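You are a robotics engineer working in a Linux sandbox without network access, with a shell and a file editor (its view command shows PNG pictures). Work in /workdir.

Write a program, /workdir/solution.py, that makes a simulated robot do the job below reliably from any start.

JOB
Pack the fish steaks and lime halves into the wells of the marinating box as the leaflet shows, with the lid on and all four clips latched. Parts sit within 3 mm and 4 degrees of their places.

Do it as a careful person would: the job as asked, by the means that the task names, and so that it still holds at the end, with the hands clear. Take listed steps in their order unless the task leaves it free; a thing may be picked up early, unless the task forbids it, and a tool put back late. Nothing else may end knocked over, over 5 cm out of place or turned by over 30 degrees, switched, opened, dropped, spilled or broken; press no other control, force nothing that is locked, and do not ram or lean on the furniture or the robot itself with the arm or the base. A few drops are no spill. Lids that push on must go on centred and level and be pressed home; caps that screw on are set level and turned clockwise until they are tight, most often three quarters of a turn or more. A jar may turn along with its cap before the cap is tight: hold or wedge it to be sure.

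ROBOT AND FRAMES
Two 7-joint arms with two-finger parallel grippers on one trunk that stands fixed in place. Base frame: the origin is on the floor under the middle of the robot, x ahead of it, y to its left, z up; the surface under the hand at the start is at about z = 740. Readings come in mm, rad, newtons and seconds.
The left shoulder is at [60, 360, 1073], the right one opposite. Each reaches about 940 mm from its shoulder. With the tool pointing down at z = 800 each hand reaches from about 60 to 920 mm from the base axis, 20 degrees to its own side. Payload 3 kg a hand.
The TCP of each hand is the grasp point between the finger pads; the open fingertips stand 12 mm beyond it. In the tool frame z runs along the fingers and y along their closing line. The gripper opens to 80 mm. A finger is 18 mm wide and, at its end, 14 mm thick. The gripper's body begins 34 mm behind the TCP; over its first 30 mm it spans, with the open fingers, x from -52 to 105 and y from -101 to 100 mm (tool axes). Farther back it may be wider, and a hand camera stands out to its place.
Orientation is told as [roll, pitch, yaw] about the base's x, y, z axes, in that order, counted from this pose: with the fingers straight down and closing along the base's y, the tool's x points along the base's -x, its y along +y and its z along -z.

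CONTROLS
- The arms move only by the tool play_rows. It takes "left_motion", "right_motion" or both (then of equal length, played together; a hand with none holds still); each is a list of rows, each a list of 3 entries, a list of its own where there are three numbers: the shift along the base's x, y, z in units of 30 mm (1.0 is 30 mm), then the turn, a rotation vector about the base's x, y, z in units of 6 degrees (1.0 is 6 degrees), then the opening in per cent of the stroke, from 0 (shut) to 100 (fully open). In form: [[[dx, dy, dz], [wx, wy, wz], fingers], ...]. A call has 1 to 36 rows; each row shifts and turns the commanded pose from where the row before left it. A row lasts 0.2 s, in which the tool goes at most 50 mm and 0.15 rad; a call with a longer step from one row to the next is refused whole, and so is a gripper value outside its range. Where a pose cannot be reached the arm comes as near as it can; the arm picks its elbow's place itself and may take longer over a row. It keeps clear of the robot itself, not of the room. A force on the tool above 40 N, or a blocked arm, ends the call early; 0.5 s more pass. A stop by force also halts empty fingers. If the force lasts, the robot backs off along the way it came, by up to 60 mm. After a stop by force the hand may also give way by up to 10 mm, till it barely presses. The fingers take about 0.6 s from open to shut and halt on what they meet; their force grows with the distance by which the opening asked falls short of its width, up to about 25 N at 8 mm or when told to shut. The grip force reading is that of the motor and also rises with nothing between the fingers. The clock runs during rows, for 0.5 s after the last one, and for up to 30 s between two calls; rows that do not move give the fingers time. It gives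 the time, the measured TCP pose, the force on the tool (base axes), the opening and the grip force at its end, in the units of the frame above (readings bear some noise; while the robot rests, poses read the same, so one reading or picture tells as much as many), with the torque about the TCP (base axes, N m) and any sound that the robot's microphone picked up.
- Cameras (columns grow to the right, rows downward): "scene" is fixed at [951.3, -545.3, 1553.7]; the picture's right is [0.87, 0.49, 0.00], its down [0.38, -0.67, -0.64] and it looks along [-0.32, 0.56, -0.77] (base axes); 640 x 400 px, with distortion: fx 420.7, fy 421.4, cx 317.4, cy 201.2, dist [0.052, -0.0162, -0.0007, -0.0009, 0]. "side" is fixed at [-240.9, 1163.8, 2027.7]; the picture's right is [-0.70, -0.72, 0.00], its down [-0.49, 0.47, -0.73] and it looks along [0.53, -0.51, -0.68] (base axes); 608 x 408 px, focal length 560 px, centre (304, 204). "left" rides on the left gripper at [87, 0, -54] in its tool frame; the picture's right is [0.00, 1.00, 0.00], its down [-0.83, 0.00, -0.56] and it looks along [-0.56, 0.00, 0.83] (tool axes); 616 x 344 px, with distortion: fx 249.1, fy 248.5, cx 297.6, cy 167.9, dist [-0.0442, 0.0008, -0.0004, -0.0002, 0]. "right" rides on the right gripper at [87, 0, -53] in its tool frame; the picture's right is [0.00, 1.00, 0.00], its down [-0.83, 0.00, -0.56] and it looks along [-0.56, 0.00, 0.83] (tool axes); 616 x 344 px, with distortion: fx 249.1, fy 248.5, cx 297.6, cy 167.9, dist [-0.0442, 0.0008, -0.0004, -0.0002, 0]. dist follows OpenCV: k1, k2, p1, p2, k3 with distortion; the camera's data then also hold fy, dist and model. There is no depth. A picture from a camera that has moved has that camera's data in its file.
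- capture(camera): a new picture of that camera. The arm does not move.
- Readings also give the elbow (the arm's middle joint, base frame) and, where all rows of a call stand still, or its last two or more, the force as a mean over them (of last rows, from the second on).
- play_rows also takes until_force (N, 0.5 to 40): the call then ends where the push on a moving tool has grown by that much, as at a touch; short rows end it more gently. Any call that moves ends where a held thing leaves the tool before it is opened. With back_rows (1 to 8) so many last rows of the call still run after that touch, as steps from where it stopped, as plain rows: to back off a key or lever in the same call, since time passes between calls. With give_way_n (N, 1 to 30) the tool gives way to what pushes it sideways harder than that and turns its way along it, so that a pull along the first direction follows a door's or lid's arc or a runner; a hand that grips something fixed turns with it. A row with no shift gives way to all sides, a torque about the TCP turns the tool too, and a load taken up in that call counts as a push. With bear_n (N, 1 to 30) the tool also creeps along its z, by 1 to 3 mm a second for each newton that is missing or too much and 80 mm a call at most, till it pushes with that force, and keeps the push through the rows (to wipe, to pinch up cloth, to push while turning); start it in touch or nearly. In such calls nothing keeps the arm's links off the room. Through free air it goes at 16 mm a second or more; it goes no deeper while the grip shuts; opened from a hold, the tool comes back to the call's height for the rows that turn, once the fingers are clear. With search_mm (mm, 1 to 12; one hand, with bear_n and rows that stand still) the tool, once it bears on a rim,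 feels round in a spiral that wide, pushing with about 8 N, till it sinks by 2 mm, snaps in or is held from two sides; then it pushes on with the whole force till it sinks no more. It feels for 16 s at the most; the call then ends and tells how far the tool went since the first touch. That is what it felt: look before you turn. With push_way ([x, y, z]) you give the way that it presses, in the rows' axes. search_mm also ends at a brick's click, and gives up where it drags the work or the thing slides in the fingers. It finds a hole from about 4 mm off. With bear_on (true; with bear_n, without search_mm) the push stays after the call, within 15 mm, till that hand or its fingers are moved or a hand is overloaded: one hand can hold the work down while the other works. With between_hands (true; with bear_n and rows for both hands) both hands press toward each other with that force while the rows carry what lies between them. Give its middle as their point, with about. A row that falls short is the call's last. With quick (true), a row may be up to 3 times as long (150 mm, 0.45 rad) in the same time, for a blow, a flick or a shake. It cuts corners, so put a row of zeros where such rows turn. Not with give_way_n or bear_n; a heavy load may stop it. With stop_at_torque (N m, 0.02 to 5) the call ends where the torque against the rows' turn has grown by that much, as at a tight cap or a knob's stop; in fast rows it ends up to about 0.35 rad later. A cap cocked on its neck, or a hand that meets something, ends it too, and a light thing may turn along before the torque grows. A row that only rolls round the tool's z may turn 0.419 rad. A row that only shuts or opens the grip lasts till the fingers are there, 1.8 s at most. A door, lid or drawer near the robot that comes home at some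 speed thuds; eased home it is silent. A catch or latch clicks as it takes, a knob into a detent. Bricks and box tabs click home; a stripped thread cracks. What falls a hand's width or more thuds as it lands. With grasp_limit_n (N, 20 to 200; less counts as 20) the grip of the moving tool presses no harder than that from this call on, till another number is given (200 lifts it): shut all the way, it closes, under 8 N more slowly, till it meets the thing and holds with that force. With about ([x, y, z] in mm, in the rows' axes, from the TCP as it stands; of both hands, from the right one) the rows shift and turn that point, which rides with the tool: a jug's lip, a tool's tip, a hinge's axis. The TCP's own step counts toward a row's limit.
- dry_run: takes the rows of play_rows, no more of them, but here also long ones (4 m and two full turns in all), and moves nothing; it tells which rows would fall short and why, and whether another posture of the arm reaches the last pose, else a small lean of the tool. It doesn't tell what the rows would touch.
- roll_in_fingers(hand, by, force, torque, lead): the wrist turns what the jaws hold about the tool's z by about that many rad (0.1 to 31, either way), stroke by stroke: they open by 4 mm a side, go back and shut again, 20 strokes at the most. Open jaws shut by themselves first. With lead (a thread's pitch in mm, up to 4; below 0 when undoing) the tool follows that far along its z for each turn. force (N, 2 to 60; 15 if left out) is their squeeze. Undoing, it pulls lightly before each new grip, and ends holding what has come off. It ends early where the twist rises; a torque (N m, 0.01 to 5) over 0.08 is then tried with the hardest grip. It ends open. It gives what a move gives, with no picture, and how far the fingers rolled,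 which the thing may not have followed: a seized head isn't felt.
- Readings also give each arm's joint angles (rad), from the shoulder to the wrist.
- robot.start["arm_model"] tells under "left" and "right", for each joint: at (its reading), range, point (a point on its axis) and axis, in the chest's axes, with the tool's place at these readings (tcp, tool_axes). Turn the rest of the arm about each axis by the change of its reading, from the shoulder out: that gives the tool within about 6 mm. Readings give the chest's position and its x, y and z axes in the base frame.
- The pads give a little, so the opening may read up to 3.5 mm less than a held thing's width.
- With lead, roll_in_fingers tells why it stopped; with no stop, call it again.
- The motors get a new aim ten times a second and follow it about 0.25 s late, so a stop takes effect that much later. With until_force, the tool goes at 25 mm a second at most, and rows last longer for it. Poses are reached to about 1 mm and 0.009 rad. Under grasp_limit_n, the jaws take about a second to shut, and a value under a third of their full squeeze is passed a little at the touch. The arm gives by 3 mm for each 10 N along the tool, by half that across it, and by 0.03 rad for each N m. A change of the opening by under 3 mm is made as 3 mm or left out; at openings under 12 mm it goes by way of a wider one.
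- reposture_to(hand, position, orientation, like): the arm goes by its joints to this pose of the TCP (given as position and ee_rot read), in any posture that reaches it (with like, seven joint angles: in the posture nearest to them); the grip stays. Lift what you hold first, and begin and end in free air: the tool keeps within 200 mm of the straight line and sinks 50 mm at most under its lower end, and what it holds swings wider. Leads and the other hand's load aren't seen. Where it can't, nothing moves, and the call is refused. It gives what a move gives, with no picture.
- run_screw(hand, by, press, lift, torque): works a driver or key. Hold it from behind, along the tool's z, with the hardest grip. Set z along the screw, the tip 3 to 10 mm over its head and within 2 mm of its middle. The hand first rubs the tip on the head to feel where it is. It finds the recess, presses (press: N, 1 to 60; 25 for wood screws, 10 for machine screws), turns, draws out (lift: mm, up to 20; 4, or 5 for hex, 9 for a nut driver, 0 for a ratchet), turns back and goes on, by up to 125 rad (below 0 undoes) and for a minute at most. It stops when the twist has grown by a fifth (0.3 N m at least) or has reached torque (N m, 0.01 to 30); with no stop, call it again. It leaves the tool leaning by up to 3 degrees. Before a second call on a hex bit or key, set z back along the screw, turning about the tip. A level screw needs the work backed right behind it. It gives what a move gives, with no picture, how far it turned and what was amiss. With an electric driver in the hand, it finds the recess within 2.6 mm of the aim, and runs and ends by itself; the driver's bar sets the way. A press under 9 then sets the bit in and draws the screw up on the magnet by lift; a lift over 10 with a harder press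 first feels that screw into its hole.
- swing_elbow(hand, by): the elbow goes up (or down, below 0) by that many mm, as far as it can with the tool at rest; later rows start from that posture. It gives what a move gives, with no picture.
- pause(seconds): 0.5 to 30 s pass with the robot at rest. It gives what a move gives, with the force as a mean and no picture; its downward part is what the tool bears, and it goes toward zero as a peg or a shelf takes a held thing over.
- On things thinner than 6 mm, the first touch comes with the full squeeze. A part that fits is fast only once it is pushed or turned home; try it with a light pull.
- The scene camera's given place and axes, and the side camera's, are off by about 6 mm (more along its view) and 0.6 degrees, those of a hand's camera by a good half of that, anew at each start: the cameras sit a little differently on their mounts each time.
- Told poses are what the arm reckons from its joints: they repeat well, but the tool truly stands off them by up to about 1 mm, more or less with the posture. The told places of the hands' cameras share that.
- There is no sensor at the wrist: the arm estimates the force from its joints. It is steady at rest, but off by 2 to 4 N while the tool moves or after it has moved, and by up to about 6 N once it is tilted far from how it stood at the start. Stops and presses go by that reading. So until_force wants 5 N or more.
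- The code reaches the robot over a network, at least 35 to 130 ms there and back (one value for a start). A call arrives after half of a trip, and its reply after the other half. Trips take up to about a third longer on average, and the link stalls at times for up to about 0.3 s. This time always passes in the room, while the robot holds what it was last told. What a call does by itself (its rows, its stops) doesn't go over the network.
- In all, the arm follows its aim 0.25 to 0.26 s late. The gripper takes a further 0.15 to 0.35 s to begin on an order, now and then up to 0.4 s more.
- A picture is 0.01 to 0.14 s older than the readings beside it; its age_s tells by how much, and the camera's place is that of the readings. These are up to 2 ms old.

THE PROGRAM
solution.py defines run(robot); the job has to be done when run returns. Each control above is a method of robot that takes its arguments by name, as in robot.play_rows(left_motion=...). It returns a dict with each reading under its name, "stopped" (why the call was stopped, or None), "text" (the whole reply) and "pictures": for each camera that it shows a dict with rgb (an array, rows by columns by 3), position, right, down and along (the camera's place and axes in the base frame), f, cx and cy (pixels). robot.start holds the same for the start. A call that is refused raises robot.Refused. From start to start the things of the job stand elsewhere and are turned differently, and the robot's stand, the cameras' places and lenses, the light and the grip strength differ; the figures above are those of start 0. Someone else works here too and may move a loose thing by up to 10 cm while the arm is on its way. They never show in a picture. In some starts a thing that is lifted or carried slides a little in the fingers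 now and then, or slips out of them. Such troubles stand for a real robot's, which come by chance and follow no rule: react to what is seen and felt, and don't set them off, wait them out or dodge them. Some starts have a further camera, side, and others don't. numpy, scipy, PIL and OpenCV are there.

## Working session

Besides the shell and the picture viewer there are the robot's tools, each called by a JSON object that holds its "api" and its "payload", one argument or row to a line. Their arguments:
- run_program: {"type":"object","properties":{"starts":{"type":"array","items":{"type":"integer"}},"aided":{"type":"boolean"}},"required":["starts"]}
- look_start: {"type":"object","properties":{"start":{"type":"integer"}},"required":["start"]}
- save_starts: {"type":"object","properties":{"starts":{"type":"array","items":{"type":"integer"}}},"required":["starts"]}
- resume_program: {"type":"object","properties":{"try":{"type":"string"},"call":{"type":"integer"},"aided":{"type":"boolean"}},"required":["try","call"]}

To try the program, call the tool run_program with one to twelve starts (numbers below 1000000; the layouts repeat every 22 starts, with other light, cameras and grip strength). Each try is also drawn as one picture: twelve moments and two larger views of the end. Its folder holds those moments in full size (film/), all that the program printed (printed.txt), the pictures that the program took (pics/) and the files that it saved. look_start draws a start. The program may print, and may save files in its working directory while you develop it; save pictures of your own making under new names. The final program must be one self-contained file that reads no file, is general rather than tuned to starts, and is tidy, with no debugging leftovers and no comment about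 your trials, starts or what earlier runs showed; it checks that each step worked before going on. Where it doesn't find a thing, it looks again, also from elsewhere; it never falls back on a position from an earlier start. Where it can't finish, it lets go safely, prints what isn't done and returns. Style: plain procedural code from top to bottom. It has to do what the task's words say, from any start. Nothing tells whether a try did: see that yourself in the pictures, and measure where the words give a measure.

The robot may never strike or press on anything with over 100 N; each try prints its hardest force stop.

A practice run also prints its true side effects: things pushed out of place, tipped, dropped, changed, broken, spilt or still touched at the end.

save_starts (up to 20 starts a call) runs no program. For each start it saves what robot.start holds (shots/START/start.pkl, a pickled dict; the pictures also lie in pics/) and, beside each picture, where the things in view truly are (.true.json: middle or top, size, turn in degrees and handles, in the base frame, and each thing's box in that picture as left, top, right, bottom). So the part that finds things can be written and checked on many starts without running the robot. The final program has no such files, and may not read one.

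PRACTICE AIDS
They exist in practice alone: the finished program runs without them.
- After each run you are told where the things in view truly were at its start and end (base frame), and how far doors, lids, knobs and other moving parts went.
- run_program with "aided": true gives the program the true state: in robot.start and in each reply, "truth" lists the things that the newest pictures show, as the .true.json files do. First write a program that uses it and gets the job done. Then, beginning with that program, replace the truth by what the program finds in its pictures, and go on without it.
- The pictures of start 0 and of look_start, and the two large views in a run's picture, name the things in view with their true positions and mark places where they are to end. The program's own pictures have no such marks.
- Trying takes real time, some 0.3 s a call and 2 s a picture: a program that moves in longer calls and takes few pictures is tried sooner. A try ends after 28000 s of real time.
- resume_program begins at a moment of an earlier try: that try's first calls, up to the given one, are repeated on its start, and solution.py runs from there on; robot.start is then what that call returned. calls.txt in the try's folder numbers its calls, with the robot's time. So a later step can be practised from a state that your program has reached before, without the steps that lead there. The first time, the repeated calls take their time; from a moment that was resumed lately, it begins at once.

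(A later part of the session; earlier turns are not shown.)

```bash
cd /workdir && ls && wc -l src/* && cat src/a_geometry.py src/b_vision.py
```

```text
bench.py
col.py
dev.py
ed.py
ex1.py
ex2.py
ex3.py
ex4.py
ex5.py
ex6.py
exlib.py
extra.py
lay.py
lg.sh
mk.sh
mkres.py
mont.py
off.py
pics
res.py
runs
shots
sm.py
solution.py
src
src_v1
start0
t1.py
t10.py
t11.py
t12.py
t13.py
t14.py
t2.py
t3.py
t4.py
t5.py
t6.py
tmp
tr.py
vis.py
x1.py
x2.py
  144 src/a_geometry.py
  351 src/b_vision.py
  181 src/c_motion.py
  162 src/d_seeing.py
  525 src/e_job.py
 1363 total
"""Pack the marinating box in the leaflet's order: four steaks, the deck, two lime halves,
four more steaks, the lid, the four clips.

The left hand does the packing; the right hand fetches steaks that the left cannot reach.
Things are found with the hand cameras, by colour first and then by fitting their edges.

A pose is [x, y, z, yaw, tilt about x, tilt about y] in mm and degrees. A thing's origin is the
middle of its underside and its x runs along its length. A hand's origin is its TCP, with z up
along the fingers, y along the closing line and x pointing away from the camera.
"""
import itertools

import cv2
import numpy as np
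from scipy.optimize import differential_evolution, minimize

TABLE = 740.0
BOX_FLOOR, DECK_SEAT, DECK_FLOOR, LID_SEAT, RIM = 6.0, 32.0, 36.0, 60.0, 66.0  # heights in the box
RIM_HALF = np.array([126.5, 91.5])
WELLS = [(73.0, 43.0), (73.0, -43.0), (-73.0, 43.0), (-73.0, -43.0)]
LIME_WELLS = [(0.0, 55.0), (0.0, -55.0)]
CLIPS = [(0, 133.0), (180, 133.0), (90, 98.0), (270, 98.0)]  # bearing and distance of each hinge
HINGE_HEIGHT, CLIP_OPEN, CLIP_WIDTH = 33.0, 70.0, 32.0
PLATES = ("deck", "lid")

STATE = {}  # the robot, its last reply, and each hand's aim, opening and camera calibration
THINGS = []  # one dict for each thing: kind, pose, packed


# ---------------------------------------------------------------- geometry

def make_pose(x, y, z, yaw=0.0, tilt=(0.0, 0.0)):
    return np.array([x, y, z, yaw, *tilt], float)


def unit(degrees):
    return np.array([np.cos(np.radians(degrees)), np.sin(np.radians(degrees))])


def bearing(vector):
    return np.degrees(np.arctan2(vector[1], vector[0]))


def wrap(degrees, period=360.0):
    return (degrees + period / 2) % period - period / 2


def apart(a, b):
    return np.hypot(a[0] - b[0], a[1] - b[1])


def raised(pose, by):
    return pose + make_pose(0, 0, by)


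def same_way_round(pose, other):
    return make_pose(*pose[:3], other[3] + wrap(pose[3] - other[3], 180), pose[4:])


def lean(toward, degrees):
    """The tilt that leans a top toward the given bearing."""
    return degrees * unit(toward + 90)


def rotation(vector):
    return cv2.Rodrigues(np.radians(np.array(vector, float)))[0]


def turn_of(matrix):
    return np.degrees(cv2.Rodrigues(np.ascontiguousarray(matrix))[0].ravel())


def frame(pose):
    matrix = np.eye(4)
    matrix[:3, :3] = rotation([pose[4], pose[5], 0]) @ rotation([0, 0, pose[3]])
    matrix[:3, 3] = pose[:3]
    return matrix


def pose_of(matrix, yaw_near=0.0):
    up = matrix[:3, 2]
    tilt = lean(bearing(up), np.degrees(np.arctan2(np.hypot(up[0], up[1]), up[2])))
    yaw = bearing(rotation([*-tilt, 0]) @ matrix[:3, 0])
    return make_pose(*matrix[:3, 3], yaw_near + wrap(yaw - yaw_near), tilt)


def compose(outer, inner):
    return pose_of(frame(outer) @ frame(inner), outer[3] + inner[3])


def inverse(pose):
    return pose_of(np.linalg.inv(frame(pose)), -pose[3])


def to_world(pose, points):
    return np.asarray(points, float) @ frame(pose)[:3, :3].T + pose[:3]


def to_local(pose, points):
    return (np.asarray(points, float) - pose[:3]) @ frame(pose)[:3, :3]


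def at_height(points, z):
    return np.concatenate([points, np.full(points.shape[:-1] + (1,), float(z))], -1)


def oval(a, b, count, middle=(0, 0), power=2.0):
    """Points round an oval, and their outward normals; a power under 2 makes it more pointed."""
    circle = unit((np.arange(count) + 0.5) * 360 / count).T
    points = circle / np.linalg.norm(circle, power, axis=1, keepdims=True) * (a, b) + middle
    normals = circle / (a, b)
    return points, normals / np.linalg.norm(normals, axis=1, keepdims=True)


def rectangle(a, b, corner, spacing):
    """Points along a rectangle's sides, short of its corners, and their outward normals."""
    points, normals = [], []
    for angle, out, half in ((0, a, b), (90, b, a), (180, a, b), (270, b, a)):
        for along in np.linspace(corner - half, half - corner, int(2 * half / spacing)):
            points.append(out * unit(angle) + along * unit(angle + 90))
            normals.append(unit(angle))
    return np.array(points), np.array(normals)


def clip_point(clip, angle, along, out=0.0, across=0.0):
    """A point on a clip that stands open by angle, in the box's frame."""
    side, distance = clip
    cos, sin = unit(angle)
    flat = (distance + along * sin + out * cos) * unit(side) + across * unit(side + 90)
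    return np.array([*flat, HINGE_HEIGHT + along * cos - out * sin])


def things_of(kind, packed=None):
    return [t for t in THINGS if t["kind"] == kind and packed in (None, t["packed"])]


def the(kind):
    return things_of(kind)[0]


def box_parts():
    return [t for t in THINGS if t["packed"] or t["kind"] == "box"]


# ---------------------------------------------------------------- what things look like

PALE, FLESH, BLUE, ZEST = range(4)  # what falls off across an edge


def edge_rows(outline, shade, levels, hole=False):
    """Edge samples: three points, a normal, the side that shows and the shade.

    levels holds (growth, height) pairs of the outline. The camera sees the outermost of them,
    or the innermost where the outline is that of a hole.
    """
    points, normals = outline
    levels = (levels * 3)[:3]
    choices = [at_height(points + growth * normals, z) for growth, z in levels]
    outward = at_height(-normals if hole else normals, 0)
    return np.hstack(choices + [outward, np.full((len(points), 1), shade)])


def band_rows(outline, shade, width, heights):
    """Both edges of a narrow band along an outline."""
    return np.vstack([edge_rows(outline, shade, [(side * width / 2, z) for z in heights], side < 0)
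                      for side in (1, -1)])


EDGES = {
    "box": np.vstack([band_rows(rectangle(*RIM_HALF, 14, 5), PALE, 2.6, [RIM - 0.4])]
                     + [band_rows(oval(44, 31, 44, well), PALE, 2.8, [10]) for well in WELLS]),
    "deck": np.vstack([edge_rows(rectangle(123.5, 88.5, 14, 6), PALE, [(0, 3.5), (0, 1)])]
                      + [edge_rows(oval(42.5, 29.5, 44, well), PALE, [(-1, 4.5), (0, 9)], True)
                         for well in WELLS]),
    "lid": np.vstack([band_rows(rectangle(122, 87, 12, 5), BLUE, 3, [0, 6]),
                      edge_rows(oval(14, 14, 32), BLUE, [(0, 31), (0, 10)])]),
    "steak": edge_rows(oval(36.5, 23.1, 64, power=1.87), FLESH, [(0, 15.2), (-1.5, 17.3)]),
    "lime": np.vstack([band_rows(oval(16, 16, 40), PALE, 1.8, [20]),
                       edge_rows(oval(17.7, 17.7, 40), ZEST, [(0, 19.5)])]),
}
SHAPE_SLACK = {"steak": 3.0, "lime": 1.0}  # pixels by which natural things stray from their outlines


def in_oval(x, y, a, b):
    return (x / a) ** 2 + (y / b) ** 2 < 1


def in_rectangle(x, y, a, b):
    return (abs(x) < a) & (abs(y) < b)


def pattern(kind, x, y):
    """A thing seen from above: (height, colour, where it shows, where it does not)."""
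    if kind == "steak":
        return [(18, "flesh", in_oval(x, y, 36, 22), in_oval(x, y, 49, 35) & ~in_oval(x, y, 40, 26))]
    if kind == "lime":
        return [(20, "lime", in_oval(x, y, 16, 16), in_oval(x, y, 30, 30) & ~in_oval(x, y, 21, 21))]
    if kind == "deck":
        wells = in_oval(abs(x) - WELLS[0][0], abs(y) - WELLS[0][1], 41, 28)
        plate = in_rectangle(x, y, 123, 88) & ~wells
        return [(6, "marinade", wells, plate), (4, "white", plate, in_rectangle(x, y, 135, 100) & ~plate)]
    if kind == "lid":
        seal = in_rectangle(x, y, 124.5, 89.5) & ~in_rectangle(x, y, 119.5, 84.5)
        knob = in_oval(x, y, 14, 14)
        return [(3, "blue", seal, in_rectangle(x, y, 135, 100) & ~seal),
                (21, "blue", knob, in_oval(x, y, 40, 40) & ~knob)]
    if kind == "box":
        inside = in_rectangle(x, y, *RIM_HALF)
        around = in_rectangle(x, y, *(RIM_HALF + 15)) & ~inside
        clips = in_rectangle(abs(x) - 158, y, 13, 15) | in_rectangle(x, abs(y) - 123, 15, 13)
        return [(RIM, "warm", inside, around), (45, "blue", clips, in_rectangle(x, y, 185, 150) & ~clips)]
    sheet = in_rectangle(x - 20, y, 20, 210)
    return [(0, "white", sheet, in_rectangle(x + 15, y, 15, 210)),
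            (0, "table", in_rectangle(x - 5, y, 35, 260) & ~sheet, sheet)]


PATTERN_RADIUS = {"steak": 50, "lime": 31, "deck": 170, "lid": 170, "box": 240, "leaflet": 265}


# ---------------------------------------------------------------- pictures

def table_gain(pictures):
    """Channel gains that bring the green table top to a standard colour."""
    pixels = np.vstack([cv2.blur(p["rgb"].astype(np.float32), (7, 7))[::3, ::3].reshape(-1, 3)
                        for p in pictures]) + 0.5
    red, blue = np.log(pixels[:, ::2] / pixels[:, 1:2]).T
    green = (abs(red + blue + 0.45) < 0.16) & (abs(red - blue) < 0.5) & (pixels[:, 1] > 35)
    return (np.array([0.8, 1.0, 0.82]) / np.median(pixels[green if green.any() else ...], 0)).astype(np.float32)


def develop(view):
    """Add the colour masks and the edge shades to a view."""
    if "shades" in view:
        return view
    rgb = cv2.GaussianBlur(view["rgb"] * STATE["gain"][view["hand"]], (0, 0), 0.8)
    r, g, b = rgb.transpose(2, 0, 1)
    red, blue = np.log((r + 0.02) / (g + 0.02)), np.log((b + 0.02) / (g + 0.02))
    view["masks"] = {
        "flesh": (red > 0.13) & (red < 0.5) & (blue > -0.62) & (g > 0.25),
        "lime": (red > -0.3) & (red < 0.08) & (blue < -0.36) & (g > 0.45),
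        "marinade": red > 0.45,
        "white": (abs(red) < 0.1) & (abs(blue + 0.09) < 0.12) & (g > 0.85),
        "blue": blue - red > 0.25,
        "warm": (red > 0.12) | ((red > -0.06) & (g > 0.9)),
        "table": (abs(red + 0.23) < 0.11) & (abs(blue + 0.2) < 0.1),
    }
    flesh = cv2.morphologyEx(np.clip(np.minimum(r - g, g - 0.5 * r), -0.03, None), cv2.MORPH_OPEN,
                             cv2.getStructuringElement(cv2.MORPH_ELLIPSE, (5, 5)))
    view["shades"] = np.dstack([b, 3 * flesh, b - r, g - 1.15 * b])
    view["tints"] = np.dstack([np.log(g + 0.02), 2 * red, blue])
    view["open"] = open_area(view)
    return view


def camera_of(view):
    """The camera's true place, and its axes as rows: right, down, along."""
    mount = STATE["mount"][view["hand"]]
    axes = np.array([view["right"], view["down"], view["along"]])
    return view["position"] + mount[:3] @ axes, rotation(mount[3:]) @ axes


def project(view, points):
    """Pixels of points; points far off the camera's axis land outside of the picture."""
    place, axes = camera_of(view)
    seen = (points - place) @ axes.T
    depth = np.maximum(seen[..., 2], 1.0)
    x, y = np.clip(seen[..., 0] / depth, -1.8, 1.8), np.clip(seen[..., 1] / depth, -1.5, 1.5)
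    k1, k2, p1, p2, k3 = view.get("dist", np.zeros(5))
    r2 = x * x + y * y
    radial = 1 + r2 * (k1 + r2 * (k2 + r2 * k3))
    u = x * radial + 2 * p1 * x * y + p2 * (r2 + 2 * x * x)
    v = y * radial + p1 * (r2 + 2 * y * y) + 2 * p2 * x * y
    return np.stack([u * view["f"] + view["cx"], v * view.get("fy", view["f"]) + view["cy"]], -1)


def sample(image, pixels):
    return cv2.remap(image.astype(np.float32, copy=False), pixels.astype(np.float32), None, cv2.INTER_LINEAR)


def open_area(view):
    """The part of a picture that is clear of its border and of the fingers."""
    area = np.zeros(view["rgb"].shape[:2], np.float32)
    area[4:-4, 4:-4] = 1
    for side in (1, -1):
        corners = [(x, side * (view["opening"] / 2 + y), z) for x in (-11, 11)
                   for y, z in ((1, -10), (16, -10), (1, 9), (14, 34), (32, 34))]
        pixels = project(view, to_world(view["hand_pose"], corners))
        cv2.fillConvexPoly(area, cv2.convexHull(pixels.astype(np.int32)), 0)
    return area


def visible(view, points):
    """Whether points are in the picture, and not hidden by the fingers, the box's walls or the leaflet."""
    shown = sample(develop(view)["open"], project(view, points)) > 0.99
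    for box in things_of("box"):
        local, eye = to_local(box["pose"], points), to_local(box["pose"], camera_of(view)[0])
        up = np.clip((RIM - 2 - local[..., 2:]) / np.maximum(eye[2] - local[..., 2:], 1), 0, 1)
        inside = [(abs((local + share * up * (eye - local))[..., :2]) < RIM_HALF).all(-1)
                  for share in (0, 0.5, 1)]
        shown &= (inside[0] == inside[1]) & (inside[0] == inside[2])
    for leaflet in things_of("leaflet"):
        local, eye = to_local(leaflet["pose"], points), to_local(leaflet["pose"], camera_of(view)[0])
        behind = np.maximum(local @ (1, 0, -0.5), 0)
        crossing = local[..., 1] + (eye[1] - local[..., 1]) * behind / (behind + abs(eye @ (1, 0, -0.5)))
        shown &= (behind == 0) | (abs(crossing) > 210)
    return shown


def colour_map(views, colour, points):
    """For each point: 1 where the views show that colour, -1 where they show another, else 0."""
    votes, count = 0.0, 0.0
    for view in views:
        shown = visible(view, points)
        votes = votes + shown * (2 * sample(develop(view)["masks"][colour], project(view, points)) - 1)
        count = count + shown
    return (votes / np.maximum(count, 1)).astype(np.float32)


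def spot(kind, views, around, radius, count=1):
    """Rough poses, standing at the height of around, where the views match a kind's pattern.

    Gives (score, pose) pairs, the best first; a score of 1 is a perfect match in full view.
    """
    size = PATTERN_RADIUS[kind]
    cell = 3.0 if radius + size > 320 else 2.0
    half, reach = int(size / cell), int(radius / cell)
    grid = np.moveaxis(np.mgrid[-half - reach:half + reach + 1, -half - reach:half + reach + 1], 0, -1) * cell
    patch = grid[reach:reach + 2 * half + 1, reach:reach + 2 * half + 1]
    maps = [colour_map(views, colour, at_height(grid + around[:2], around[2] + height))
            for height, colour, _, _ in pattern(kind, *np.zeros((2, 1)))]
    best, best_yaw = np.full((2, 2 * reach + 1, 2 * reach + 1), -1.0)
    yaws = {"lime": [0], "steak": range(0, 180, 10), "leaflet": range(-30, 31, 2)}.get(kind, range(0, 180, 2))
    for yaw in yaws:
        score = 0.0
        for seen, (_, _, yes, no) in zip(maps, pattern(kind, patch @ unit(yaw), patch @ unit(yaw + 90))):
            weights = (yes / yes.sum() - no / no.sum()) / (2 * len(maps))
            score = score + cv2.matchTemplate(seen, weights.astype(np.float32), cv2.TM_CCORR)
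        best_yaw[score > best] = yaw
        best = np.maximum(best, score)
    places = grid[half:-half, half:-half] + around[:2]
    found = []
    for _ in range(count):
        peak = np.unravel_index(best.argmax(), best.shape)
        found.append((best[peak], make_pose(*places[peak], around[2], best_yaw[peak])))
        best[np.linalg.norm(places - places[peak], axis=-1) < 0.88 * size] = -1
    return found


def spot_fallen(kind, views, around, radius):
    """The score and the pose, at any height and tilt, at which the views best match a kind's pattern."""
    size = PATTERN_RADIUS[kind]
    scatter = np.random.default_rng(0).uniform(-size, size, (40000, 2))
    layers = [(colour, at_height(np.array([scatter[yes][:120], scatter[no][:120]]), height))
              for height, colour, yes, no in pattern(kind, *scatter.T)]

    def mismatch(pose):
        return np.mean([colour_map(views, colour, to_world(pose, points)).mean(1) @ (-0.5, 0.5)
                        for colour, points in layers])

    middle, spread = make_pose(*around[:2], TABLE + 40), np.array([radius, radius, 42, 110, 40, 40])
    best = differential_evolution(mismatch, list(zip(middle - spread, middle + spread)), maxiter=90, polish=False)
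    return -best.fun, best.x


# ---------------------------------------------------------------- fitting edges

def edge_profiles(view, thing, span):
    """How the shade falls off across each visible edge sample, span pixels to either side.

    Gives the samples in the thing's frame, their pixels, their normals in the picture, the
    steps along those normals and the fall at each step.
    """
    rows, pose = EDGES[thing["kind"]], thing["pose"]
    choices, outward, shade = rows[:, :9].reshape(-1, 3, 3), rows[:, 9:12], rows[:, 12].astype(int)
    pixels = project(view, to_world(pose, choices))
    along = project(view, to_world(pose, choices[:, 0] + 0.1 * np.cross([0, 0, 1], outward))) - pixels[:, 0]
    normals = along[:, ::-1] * (-1, 1) / np.maximum(np.linalg.norm(along, axis=1, keepdims=True), 1e-9)
    each = np.arange(len(rows))
    outermost = each, np.einsum("nkj,nj->nk", pixels, normals).argmax(1)
    points, pixels = choices[outermost], pixels[outermost]
    steps = np.arange(-span - 1.5, span + 1.6, 0.5)
    lines = [pixels[:, None] + normals[:, None] * steps[:, None] + aside * normals[:, None, ::-1] * (1, -1)
             for aside in (-1.5, 0, 1.5)]
    shades = np.mean([sample(develop(view)["shades"], line)[each, :, shade] for line in lines], 0)
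    fall = (shades[:, :-4] - shades[:, 4:]) * (sample(view["open"], lines[1][:, 2:-2]) > 0)
    keep = visible(view, to_world(pose, points)[None])[0]
    return points[keep], pixels[keep], normals[keep], steps[2:-2], fall[keep]


def snap_to_edges(thing, views):
    """Give a thing the nearby place and yaw at which its edges are the most distinct."""
    size = abs(EDGES[thing["kind"]][:, 0]).max()
    units = [make_pose(0.6, 0, 0), make_pose(0, 0.6, 0), make_pose(0, 0, 0, 60 / size)]
    shifts = np.mgrid[-12:13, -12:13, -8:9].reshape(3, -1).T
    votes = np.zeros(len(shifts))
    for view in views:
        points, pixels, normals, steps, fall = edge_profiles(view, thing, 30)
        slopes = [((project(view, to_world(thing["pose"] + step, points)) - pixels) * normals).sum(1)
                  for step in units]
        for slope, profile in zip(np.transpose(slopes), np.tanh(fall / 0.2)):
            votes += np.interp(shifts @ slope, steps, profile, 0, 0)
    if votes.any():
        thing["pose"] += shifts[votes.argmax()] @ units


def match_edges(view, thing, span):
    """For each visible edge sample: its point, its normal, the pixel found and whether it is distinct."""
    points, pixels, normals, steps, fall = edge_profiles(view, thing, span)
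    before, here, after, steps = fall[:, :-2], fall[:, 1:-1], fall[:, 2:], steps[1:-1]
    merit = np.sqrt(np.maximum(here, 0)) * (here >= before) * (here > after) * (1 - 0.5 * (steps / span) ** 2)
    peak = np.arange(len(points)), merit.argmax(1)
    bend = np.minimum(before[peak] - 2 * here[peak] + after[peak], -1e-6)
    offset = steps[peak[1]] + np.clip(0.25 * (before[peak] - after[peak]) / bend, -0.5, 0.5)
    return points, normals, pixels + normals * offset[:, None], (here[peak] > 0.04) & (merit[peak] > 0)


def fit(things, views, freedom, spans=(5, 4, 3, 2.5, 2.5), mount_freedom=0.0):
    """Move the things, and the camera on its mount, till their edges lie on those in the views.

    freedom tells how far each number of a pose may be expected to move. Gives for each thing
    the share of its visible edge that matches, and the share of its edge that is visible.
    """
    unknowns = [thing["pose"] for thing in things] + [STATE["mount"][views[0]["hand"]]]
    scale = np.concatenate([freedom] * len(things) + [mount_freedom * np.array([4, 4, 4, 0.4, 0.4, 0.4])])
    moved = np.zeros(len(scale))
    pairs = list(itertools.product(things, views))
    slack = SHAPE_SLACK.get(things[0]["kind"], 0)
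    for span in np.add(spans, slack):
        matches = [match_edges(view, thing, span) for thing, view in pairs]
        distinct = np.concatenate([match[3] for match in matches])
        misfit = edge_misfit(pairs, matches)
        slopes = np.zeros((len(misfit), len(scale)))
        for k in np.flatnonzero(scale):
            unknowns[k // 6][k % 6] += 0.01
            slopes[:, k] = (edge_misfit(pairs, matches) - misfit) / 0.01 * scale[k]
            unknowns[k // 6][k % 6] -= 0.01
        step = np.zeros(len(scale))
        for width in slack + span / np.array([2, 3, 4, 4]):
            weights = 0.5 * distinct / (1 + ((misfit + slopes @ step) / width) ** 2) ** 2
            step = -np.linalg.solve(slopes.T * weights @ slopes + np.eye(len(scale)),
                                    slopes.T * weights @ misfit + moved)
        moved += step
        for unknown, change in zip(unknowns, (step * scale).reshape(-1, 6)):
            unknown += change
    good = distinct & (abs(edge_misfit(pairs, matches)) < 1.2 + slack / 3)
    owner = np.concatenate([np.full(len(match[0]), k // len(views)) for k, match in enumerate(matches)])
    counts = np.bincount(owner, minlength=len(things))
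    return [(good[owner == k].sum() / max(counts[k], 1), counts[k] / len(EDGES[thing["kind"]]))
            for k, thing in enumerate(things)]


def edge_misfit(pairs, matches):
    return np.concatenate([((project(view, to_world(thing["pose"], points)) - found) * normals).sum(1)
                           for (thing, view), (points, normals, found, _) in zip(pairs, matches)])


# ---------------------------------------------------------------- knowing a piece of food again

FACES = {"steak": (33, 20, 17.8), "lime": (16.5, 16.5, 20)}  # half length, half width and height


def marks_of(view, kind, pose):
    """The fine pattern on the top of a piece of food, and where it shows without glare."""
    a, b, top = FACES[kind]
    grid = np.moveaxis(np.mgrid[-a:a:0.8, -b:b:0.8], 0, -1)
    pixels = project(view, to_world(pose, at_height(grid, top)))
    tints = sample(develop(view)["tints"], pixels)
    face = in_oval(grid[..., 0], grid[..., 1], a, b)
    glare = np.clip((tints[..., 0] - np.median(tints[face, 0]) - 0.3) / 0.2, 0, 1)
    shown = (face * sample(view["open"], pixels) * (1 - cv2.dilate(glare, np.ones((5, 5)))))[..., None]
    blurred = cv2.GaussianBlur(np.dstack([tints * shown, shown]), (0, 0), 5)
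    return np.tanh((tints - blurred[..., :3] / (blurred[..., 3:] + 1e-3)) / 0.06), shown


def match_marks(thing, marks, view, freedom):
    """Move a piece of food till its known marks lie on those in the view. Tells whether they do."""
    free = np.eye(6)[freedom > 0]

    def mismatch(change):
        seen, shown = marks_of(view, thing["kind"], thing["pose"] + change @ free)
        weights = shown * marks[1]
        power = np.sqrt((weights * seen ** 2).sum() * (weights * marks[0] ** 2).sum())
        return 0.002 * ((change / (free @ freedom)) ** 2).sum() - (weights * seen * marks[0]).sum() / (power + 20)

    shifts = itertools.product(*[range(-6, 7, 2) if k < 3 else [0] for k in np.flatnonzero(freedom)])
    starts = sorted(np.array(list(shifts)), key=mismatch)[:4]
    simplex = np.vstack([np.zeros(len(free)), np.eye(len(free))])
    best = min((minimize(mismatch, start, method="Nelder-Mead",
                         options={"initial_simplex": start + simplex, "xatol": 0.05, "fatol": 0.001})
                for start in starts), key=lambda result: result.fun)
    if best.fun < -0.45:
        thing["pose"] = thing["pose"] + best.x @ free
    return best.fun < -0.45
```

```bash
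cd /workdir && cat src/c_motion.py src/d_seeing.py
```

```text
# ---------------------------------------------------------------- moving

YAW_MIDDLE = {"left": -47.0, "right": 47.0}  # of the wrist's range, counted from the arm's bearing
PARKED = {"left": make_pose(400, 540, 1020), "right": make_pose(380, -440, 1020)}
HAND_PARTS = [(-22, 22, 102, 34), (-33, 33, 102, 58), (22, 53, 16, 43), (-117, -22, 16, 46),
              (-92, 92, 92, 110)]  # from x, to x, half width and underside
HAND_CORNERS = [(x, y, under) for *ends, half, under in HAND_PARTS for x in ends for y in (-half, half)]


class Trouble(Exception):
    """A step did not work."""


def reading(hand, name):
    return np.array(STATE["reply"][f"{hand}_{name}"], float)


def turned_into_range(hand, pose):
    middle = bearing(pose[:3] - STATE["shoulder"][hand]) + YAW_MIDDLE[hand]
    return make_pose(*pose[:3], middle + wrap(pose[3] - middle), pose[4:])


def hand_pose(hand):
    roll, pitch, yaw = np.degrees(reading(hand, "ee_rot"))
    matrix = frame(make_pose(*reading(hand, "position"), yaw))
    matrix[:3, :3] = matrix[:3, :3] @ rotation([0, pitch, 0]) @ rotation([roll, 0, 0])
    return turned_into_range(hand, pose_of(matrix))


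def steps_along(path, shift, turn):
    """Poses along a path, at most shift mm and turn degrees apart."""
    steps = [path[0]]
    for start, end in zip(path, path[1:]):
        lengths = np.linalg.norm((end - start).reshape(2, 3), axis=1) / (shift, turn)
        steps += list(np.linspace(start, end, int(lengths.max()) + 2)[1:])
    return steps


def rows_of(hand, steps):
    return [[((b - a)[:3] / 30).tolist(), (turn_of(frame(b)[:3, :3] @ frame(a)[:3, :3].T) / 6).tolist(),
             float(STATE["opening"][hand] / 0.8)] for a, b in zip(steps, steps[1:])]


def play(hand, path, pace=35, rest=1, **options):
    """Move along a path at pace mm a row. Tells whether the hand went through without a stop."""
    rows = rows_of(hand, steps_along([STATE["aim"][hand], *path] + path[-1:] * rest, pace, 8))
    for first in range(0, len(rows), 36):
        reply = STATE["robot"].play_rows(**{hand + "_motion": rows[first:first + 36]}, **options)
        STATE["reply"] = reply
        if reply["stopped"]:
            break
    astray = reply["stopped"] or abs(hand_pose(hand) - path[-1]).max() > 12
    STATE["aim"][hand] = hand_pose(hand) if astray else path[-1]
    return not reply["stopped"]


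def move(hand, path, pace=35, **options):
    if not play(hand, path, pace, **options):
        raise Trouble(f"the {hand} hand was stopped on its way: {STATE['reply']['stopped']}")


def trim(hand):
    """Take out what the hand, in free air, still stands off its aim."""
    aim = STATE["aim"][hand]
    if abs(hand_pose(hand) - aim).max() > 0.6:
        STATE["aim"][hand] = hand_pose(hand)
        move(hand, [aim], 10)
    if abs(hand_pose(hand) - aim).max() > 2.5:
        STATE["beyond"].append(aim)
        raise Trouble(f"the {hand} arm falls short of its aim")


def fingers(hand, opening):
    STATE["opening"][hand] = opening
    play(hand, [STATE["aim"][hand]], rest=4)


def rise(hand, pace=20):
    aim = STATE["aim"][hand]
    move(hand, [raised(aim, max(cruise_height() - aim[2], 0))], pace)


def cruise_height():
    return TABLE + RIM + (58 if things_of("lid", packed=True) else 38)


def travel(hand, goal, opening=None):
    """Go to a pose by a clear way, with the other hand parked."""
    other = "right" if hand == "left" else "left"
    if apart(STATE["aim"][other], PARKED[other]) > 30 and goal is not PARKED[hand]:
        travel(other, PARKED[other])
    path = route(hand, turned_into_range(hand, goal))
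    if path is None:
        raise Trouble(f"the {hand} hand finds no clear way")
    if opening is not None:
        STATE["opening"][hand] = opening
    move(hand, path, 30 if STATE["held"] else 45, rest=2)


def park(hands):
    for hand in hands:
        travel(hand, PARKED[hand], 80)


# ---------------------------------------------------------------- what a hand can get at

def in_reach(hand, pose, spare=0.0):
    shoulder, up = STATE["shoulder"][hand], frame(pose)[:3, 2]
    flange = pose[:3] + 207 * up - shoulder
    along = flange @ up
    stretch = np.hypot(np.sqrt(flange @ flange - along ** 2) - 88, along)
    twist = pose[3] - bearing(flange) - YAW_MIDDLE[hand]
    return (stretch < 710 - spare and np.hypot(*flange[:2]) > 230 + spare and abs(twist) < 148 - spare
            and abs(pose[1] - shoulder[1]) < 570 - spare
            and not any((abs(pose - missed) < (20, 20, 80, 25, 4, 4)).all() for missed in STATE["beyond"]))


def nearer_hand(pose):
    return "left" if pose[1] > -60 else "right"


def top_points(thing):
    """Points on the upper side of a thing."""
    kind = thing["kind"]
    if kind == "leaflet":
        points = [[(z / 2, y, z) for y in np.linspace(-215, 215, 22) for z in range(0, 271, 15)]]
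    elif kind == "box":
        points = [at_height(rectangle(*RIM_HALF + 2, 0, 8)[0], RIM),
                  [clip_point(clip, angle, 40, out, across) for clip, angle in STATE["clips"].items()
                   for out in (-10, 0, 10) for across in (-17, -6, 6, 17)]]
    elif kind in ("deck", "lid"):
        points = [at_height(rectangle(129 - k, 94 - k, 0, 14)[0], 9) for k in (0, 30, 60)] + [[(0, 0, 32)]]
    else:
        a, b, top = {"steak": (38, 24, 18), "lime": (18, 18, 20), "dish": (55, 55, 0)}[kind]
        points = [at_height(oval(a / k, b / k, 24 // k)[0], top) for k in (1, 3)]
    return to_world(thing["pose"], np.vstack(points))


def obstacles(but=()):
    """Points on all things but the given ones."""
    return np.vstack([np.zeros((1, 3))] + [top_points(t) for t in THINGS if not any(t is b for b in but)])


def clearance(pose, opening, points):
    """The least gap between the hand and the points, or between its body and the table."""
    x, y, z = to_local(pose, points).T
    gaps = [np.max([x0 - x, x - x1, abs(y) - half, under - z], 0) for x0, x1, half, under in HAND_PARTS]
    gaps += [np.max([abs(x) - 11, abs(y) - opening / 2 - 14 - (z + 12) / 4, -12 - z], 0)]
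    return min(np.min(gaps), to_world(pose, HAND_CORNERS)[:, 2].min() - TABLE - 4)


def route(hand, goal):
    """Poses that lead up, across and down to the goal, in reach and clear of the leaflet."""
    aim = STATE["aim"][hand]
    if abs(goal - aim)[[0, 1, 3, 4, 5]].max() < 12:
        return [goal]
    up, over = [raised(pose, max(cruise_height() - pose[2], 0)) for pose in (aim, goal)]
    leaflet = obstacles(but=[t for t in THINGS if t["kind"] != "leaflet"])
    for back in (0, 50, 100, 160):
        inward = [pose - make_pose(*back * unit(bearing(pose[:3] - STATE["shoulder"][hand]) / 2), 0)
                  for pose in (up, over)]
        steps = steps_along([up, *inward, over], 30, 12)
        gaps = [clearance(step, 80, leaflet) for step in steps]
        if min(gaps) >= min(30, gaps[0] - 1, gaps[-1] - 1) and all(in_reach(hand, step, -6) for step in steps):
            return [up, *inward, over, goal]
    return None


def choose(hand, options, but=(), margin=4.0):
    """The poses of the cheapest (cost, poses, opening) option at which the hand is in reach and touches nothing."""
    points, aim = obstacles(but), STATE["aim"][hand]
    ranked = []
    for cost, poses, opening in options:
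        poses = [pose + turned_into_range(hand, poses[0]) - poses[0] for pose in poses]
        ranked.append((cost + abs(poses[0][3] - aim[3]) / 60, poses, opening))
    for _, poses, opening in sorted(ranked, key=lambda option: option[0]):
        if all(in_reach(hand, pose) and clearance(pose, opening, points) > margin for pose in poses):
            return poses
    return None


# ---------------------------------------------------------------- finding things

COUNT = {"steak": 8, "lime": 2, "deck": 1, "lid": 1, "box": 1, "leaflet": 1}
STANDS_AT = {"steak": TABLE + 1, "lime": TABLE + 4}  # on the board or beside it, in the dish
LEAST_SCORE = {"steak": 0.62, "lime": 0.5, "deck": 0.45, "lid": 0.36, "box": 0.45, "leaflet": 0.4}
WORKPLACE = make_pose(600, 180, TABLE)
LOOKOUTS = {"left": [(400, 540), (680, 580), (680, 240), (400, 170)], "right": [(400, -180), (680, -180)]}
LYING = np.array([9, 9, 0, 9, 0, 0])  # how freely a fit may move each number of a pose
LEVEL = np.array([9, 9, 5, 9, 0, 0])
FREE = np.array([9, 9, 5, 9, 4, 4])


def look(hand):
    """A view from a hand's camera, whose place is reckoned from that of the hand."""
    picture, pose = STATE["robot"].capture(camera=hand)["pictures"][hand], hand_pose(hand)
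    camera = STATE["camera"].setdefault(hand, to_local(pose, picture["position"]))
    return dict(picture, hand=hand, hand_pose=pose, position=to_world(pose, camera), opening=reading(hand, "opening"))


def look_down_on(hand, pose, height, yaw=None):
    """A view from that height over a pose, as straight from above as the arm allows."""
    options = []
    for turn, slant in itertools.product(range(0, 360, 15), (0, 8, 16, 25, 35, 45)):
        side = STATE["aim"][hand][3] + turn
        back = height * np.tan(np.radians(slant)) * unit(side)
        camera = make_pose(*pose[:2] - back, pose[2] + height, side, lean(side, 25 - slant))
        cost = slant / 3 + (0 if yaw is None else abs(wrap(side - yaw)) / 3)
        options.append((cost, [compose(camera, make_pose(87, 0, -54))], 80))
    chosen = choose(hand, options, margin=12)
    if chosen is None:
        raise Trouble("the camera cannot be brought over a thing")
    travel(hand, chosen[0], None if STATE["held"] else 80)
    return look(hand)


def refine(thing, views, freedom=LYING):
    """Fit a thing's pose to the views, if they show it near there. Tells whether they do."""
    trial = dict(thing, pose=thing["pose"].copy())
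    snap_to_edges(trial, views)
    (matched, shown), = fit([trial], views, freedom)
    if thing["kind"] == "lime":
        trial["pose"][3] = thing["pose"][3]
    if matched < 0.35 or shown < 0.25:
        return False
    thing["pose"] = trial["pose"]
    return True


def in_box(pose):
    return any((abs(to_local(box["pose"], pose[:3])[:2]) < RIM_HALF).all() for box in things_of("box"))


def find(kind, views, around, radius):
    """Note the unpacked things of a kind that the views show around a place, and give them."""
    wanted = COUNT[kind] - len(things_of(kind, packed=True))
    around = make_pose(*around[:2], STANDS_AT.get(kind, TABLE))
    found = []
    for score, pose in spot(kind, views, around, radius, COUNT[kind] + 2):
        if len(found) == wanted or score < LEAST_SCORE[kind]:
            break
        thing = {"kind": kind, "pose": pose, "packed": False}
        if kind != "box" and in_box(pose):
            continue
        twins = [t for t in things_of(kind, packed=False) if COUNT[kind] == 1 or apart(t["pose"], pose) < 25]
        if twins:
            thing = twins[0]
            thing["pose"] = same_way_round(pose, thing["pose"])
        else:
            THINGS.append(thing)
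        found.append(thing)
    return found


def forget(things):
    THINGS[:] = [t for t in THINGS if not any(t is thing for thing in things)]


def survey():
    """Look over the whole table, each time from other places, and note all loose things anew."""
    views, round_ = [], next(STATE["surveys"])
    for hand in ("right", "left"):
        shift, yaw = 45 * min(round_, 1) * unit(130 * round_), 25 * np.sin(2 * round_)
        for place in LOOKOUTS[hand]:
            travel(hand, make_pose(*place + shift, 1045, yaw, lean(yaw, 16)), 80)
            views.append(look(hand))
        STATE["gain"].setdefault(hand, table_gain([view for view in views if view["hand"] == hand]))
    forget([t for t in THINGS if t["kind"] in GRIPS and not t["packed"]])
    for kind in ("leaflet", "box", "deck", "lid", "lime", "steak"):
        if kind in GRIPS or not things_of(kind):
            find(kind, views, WORKPLACE, 640)


def calibrate(hand, thing, heights):
    """Learn how the camera sits on its mount, from views of a thing from several sides."""
    middle = bearing(thing["pose"][:3] - STATE["shoulder"][hand]) + YAW_MIDDLE[hand]
    views = [look_down_on(hand, thing["pose"], height, middle + turn)
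             for height, turn in zip(heights, np.linspace(130, -130, len(heights)))]
    things = find(thing["kind"], views, thing["pose"], 150)
    if things and max(fit(things, views, LYING, (10, 8, 6, 4, 3, 2.5, 2.5), 1))[0] > 0.5:
        return True
    STATE["mount"][hand][:] = 0
    return False


def box_top():
    """What shows of the box from above: the lid or the deck once they are in, else the box itself."""
    return (things_of("box") + things_of("deck", packed=True) + things_of("lid", packed=True))[-1]


def shift_box(before, after):
    """Move the box and all in it as one of its parts has moved."""
    for thing in box_parts():
        thing["pose"] = compose(after, compose(inverse(before), thing["pose"]))


def check_box(view):
    """Bring the box's pose up to date. Tells whether the view shows it near where it was."""
    seen = dict(box_top())
    if not refine(seen, [view]):
        return False
    shift_box(box_top()["pose"], seen["pose"])
    return True


def measure_box():
    """Find the box anew from above, also where it has been moved."""
    part = (things_of("box") + things_of("lid", packed=True))[-1]
    for height in (280, 340, 400):
        view = look_down_on("left", the("box")["pose"], height)
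        (score, pose), = spot(part["kind"], [view], part["pose"], 130)
        if score > LEAST_SCORE[part["kind"]]:
            shift_box(part["pose"], same_way_round(pose, part["pose"]))
            if check_box(view):
                return
    raise Trouble("the box is not to be seen")


def hide(view, things):
    """Blank things out of a view."""
    for thing in things:
        pixels = project(view, np.vstack([top_points(thing), top_points(thing) - (0, 0, 12)]))
        cv2.fillConvexPoly(develop(view)["open"], cv2.convexHull(pixels.astype(np.int32)), 0)


def search(thing):
    """Look from several sides for a thing that has fallen or is gone from its place."""
    kind, hand = thing["kind"], nearer_hand(thing["pose"])
    forget([thing])
    height = 340 if kind in PLATES else 270
    views = [look_down_on(hand, make_pose(*thing["pose"][:2] + 60 * unit(side), TABLE), height)
             for side in (60, 180, 300)]
    for view in views:
        hide(view, [t for t in things_of(kind) if not t["packed"] or t["pose"][2] > box_top()["pose"][2]])
    for radius in (70, 70, 130, 130, 200):
        score, pose = spot_fallen(kind, views, thing["pose"], radius)
        found = dict(thing, pose=pose, packed=False, lost=False)
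        if score > LEAST_SCORE[kind] - 0.1 and refine(found, views, FREE):
            found["askew"] = abs(found["pose"][2] - TABLE - 1) > 3.5 or np.hypot(*found["pose"][4:]) > 7
            return THINGS.append(found)
    survey()
```

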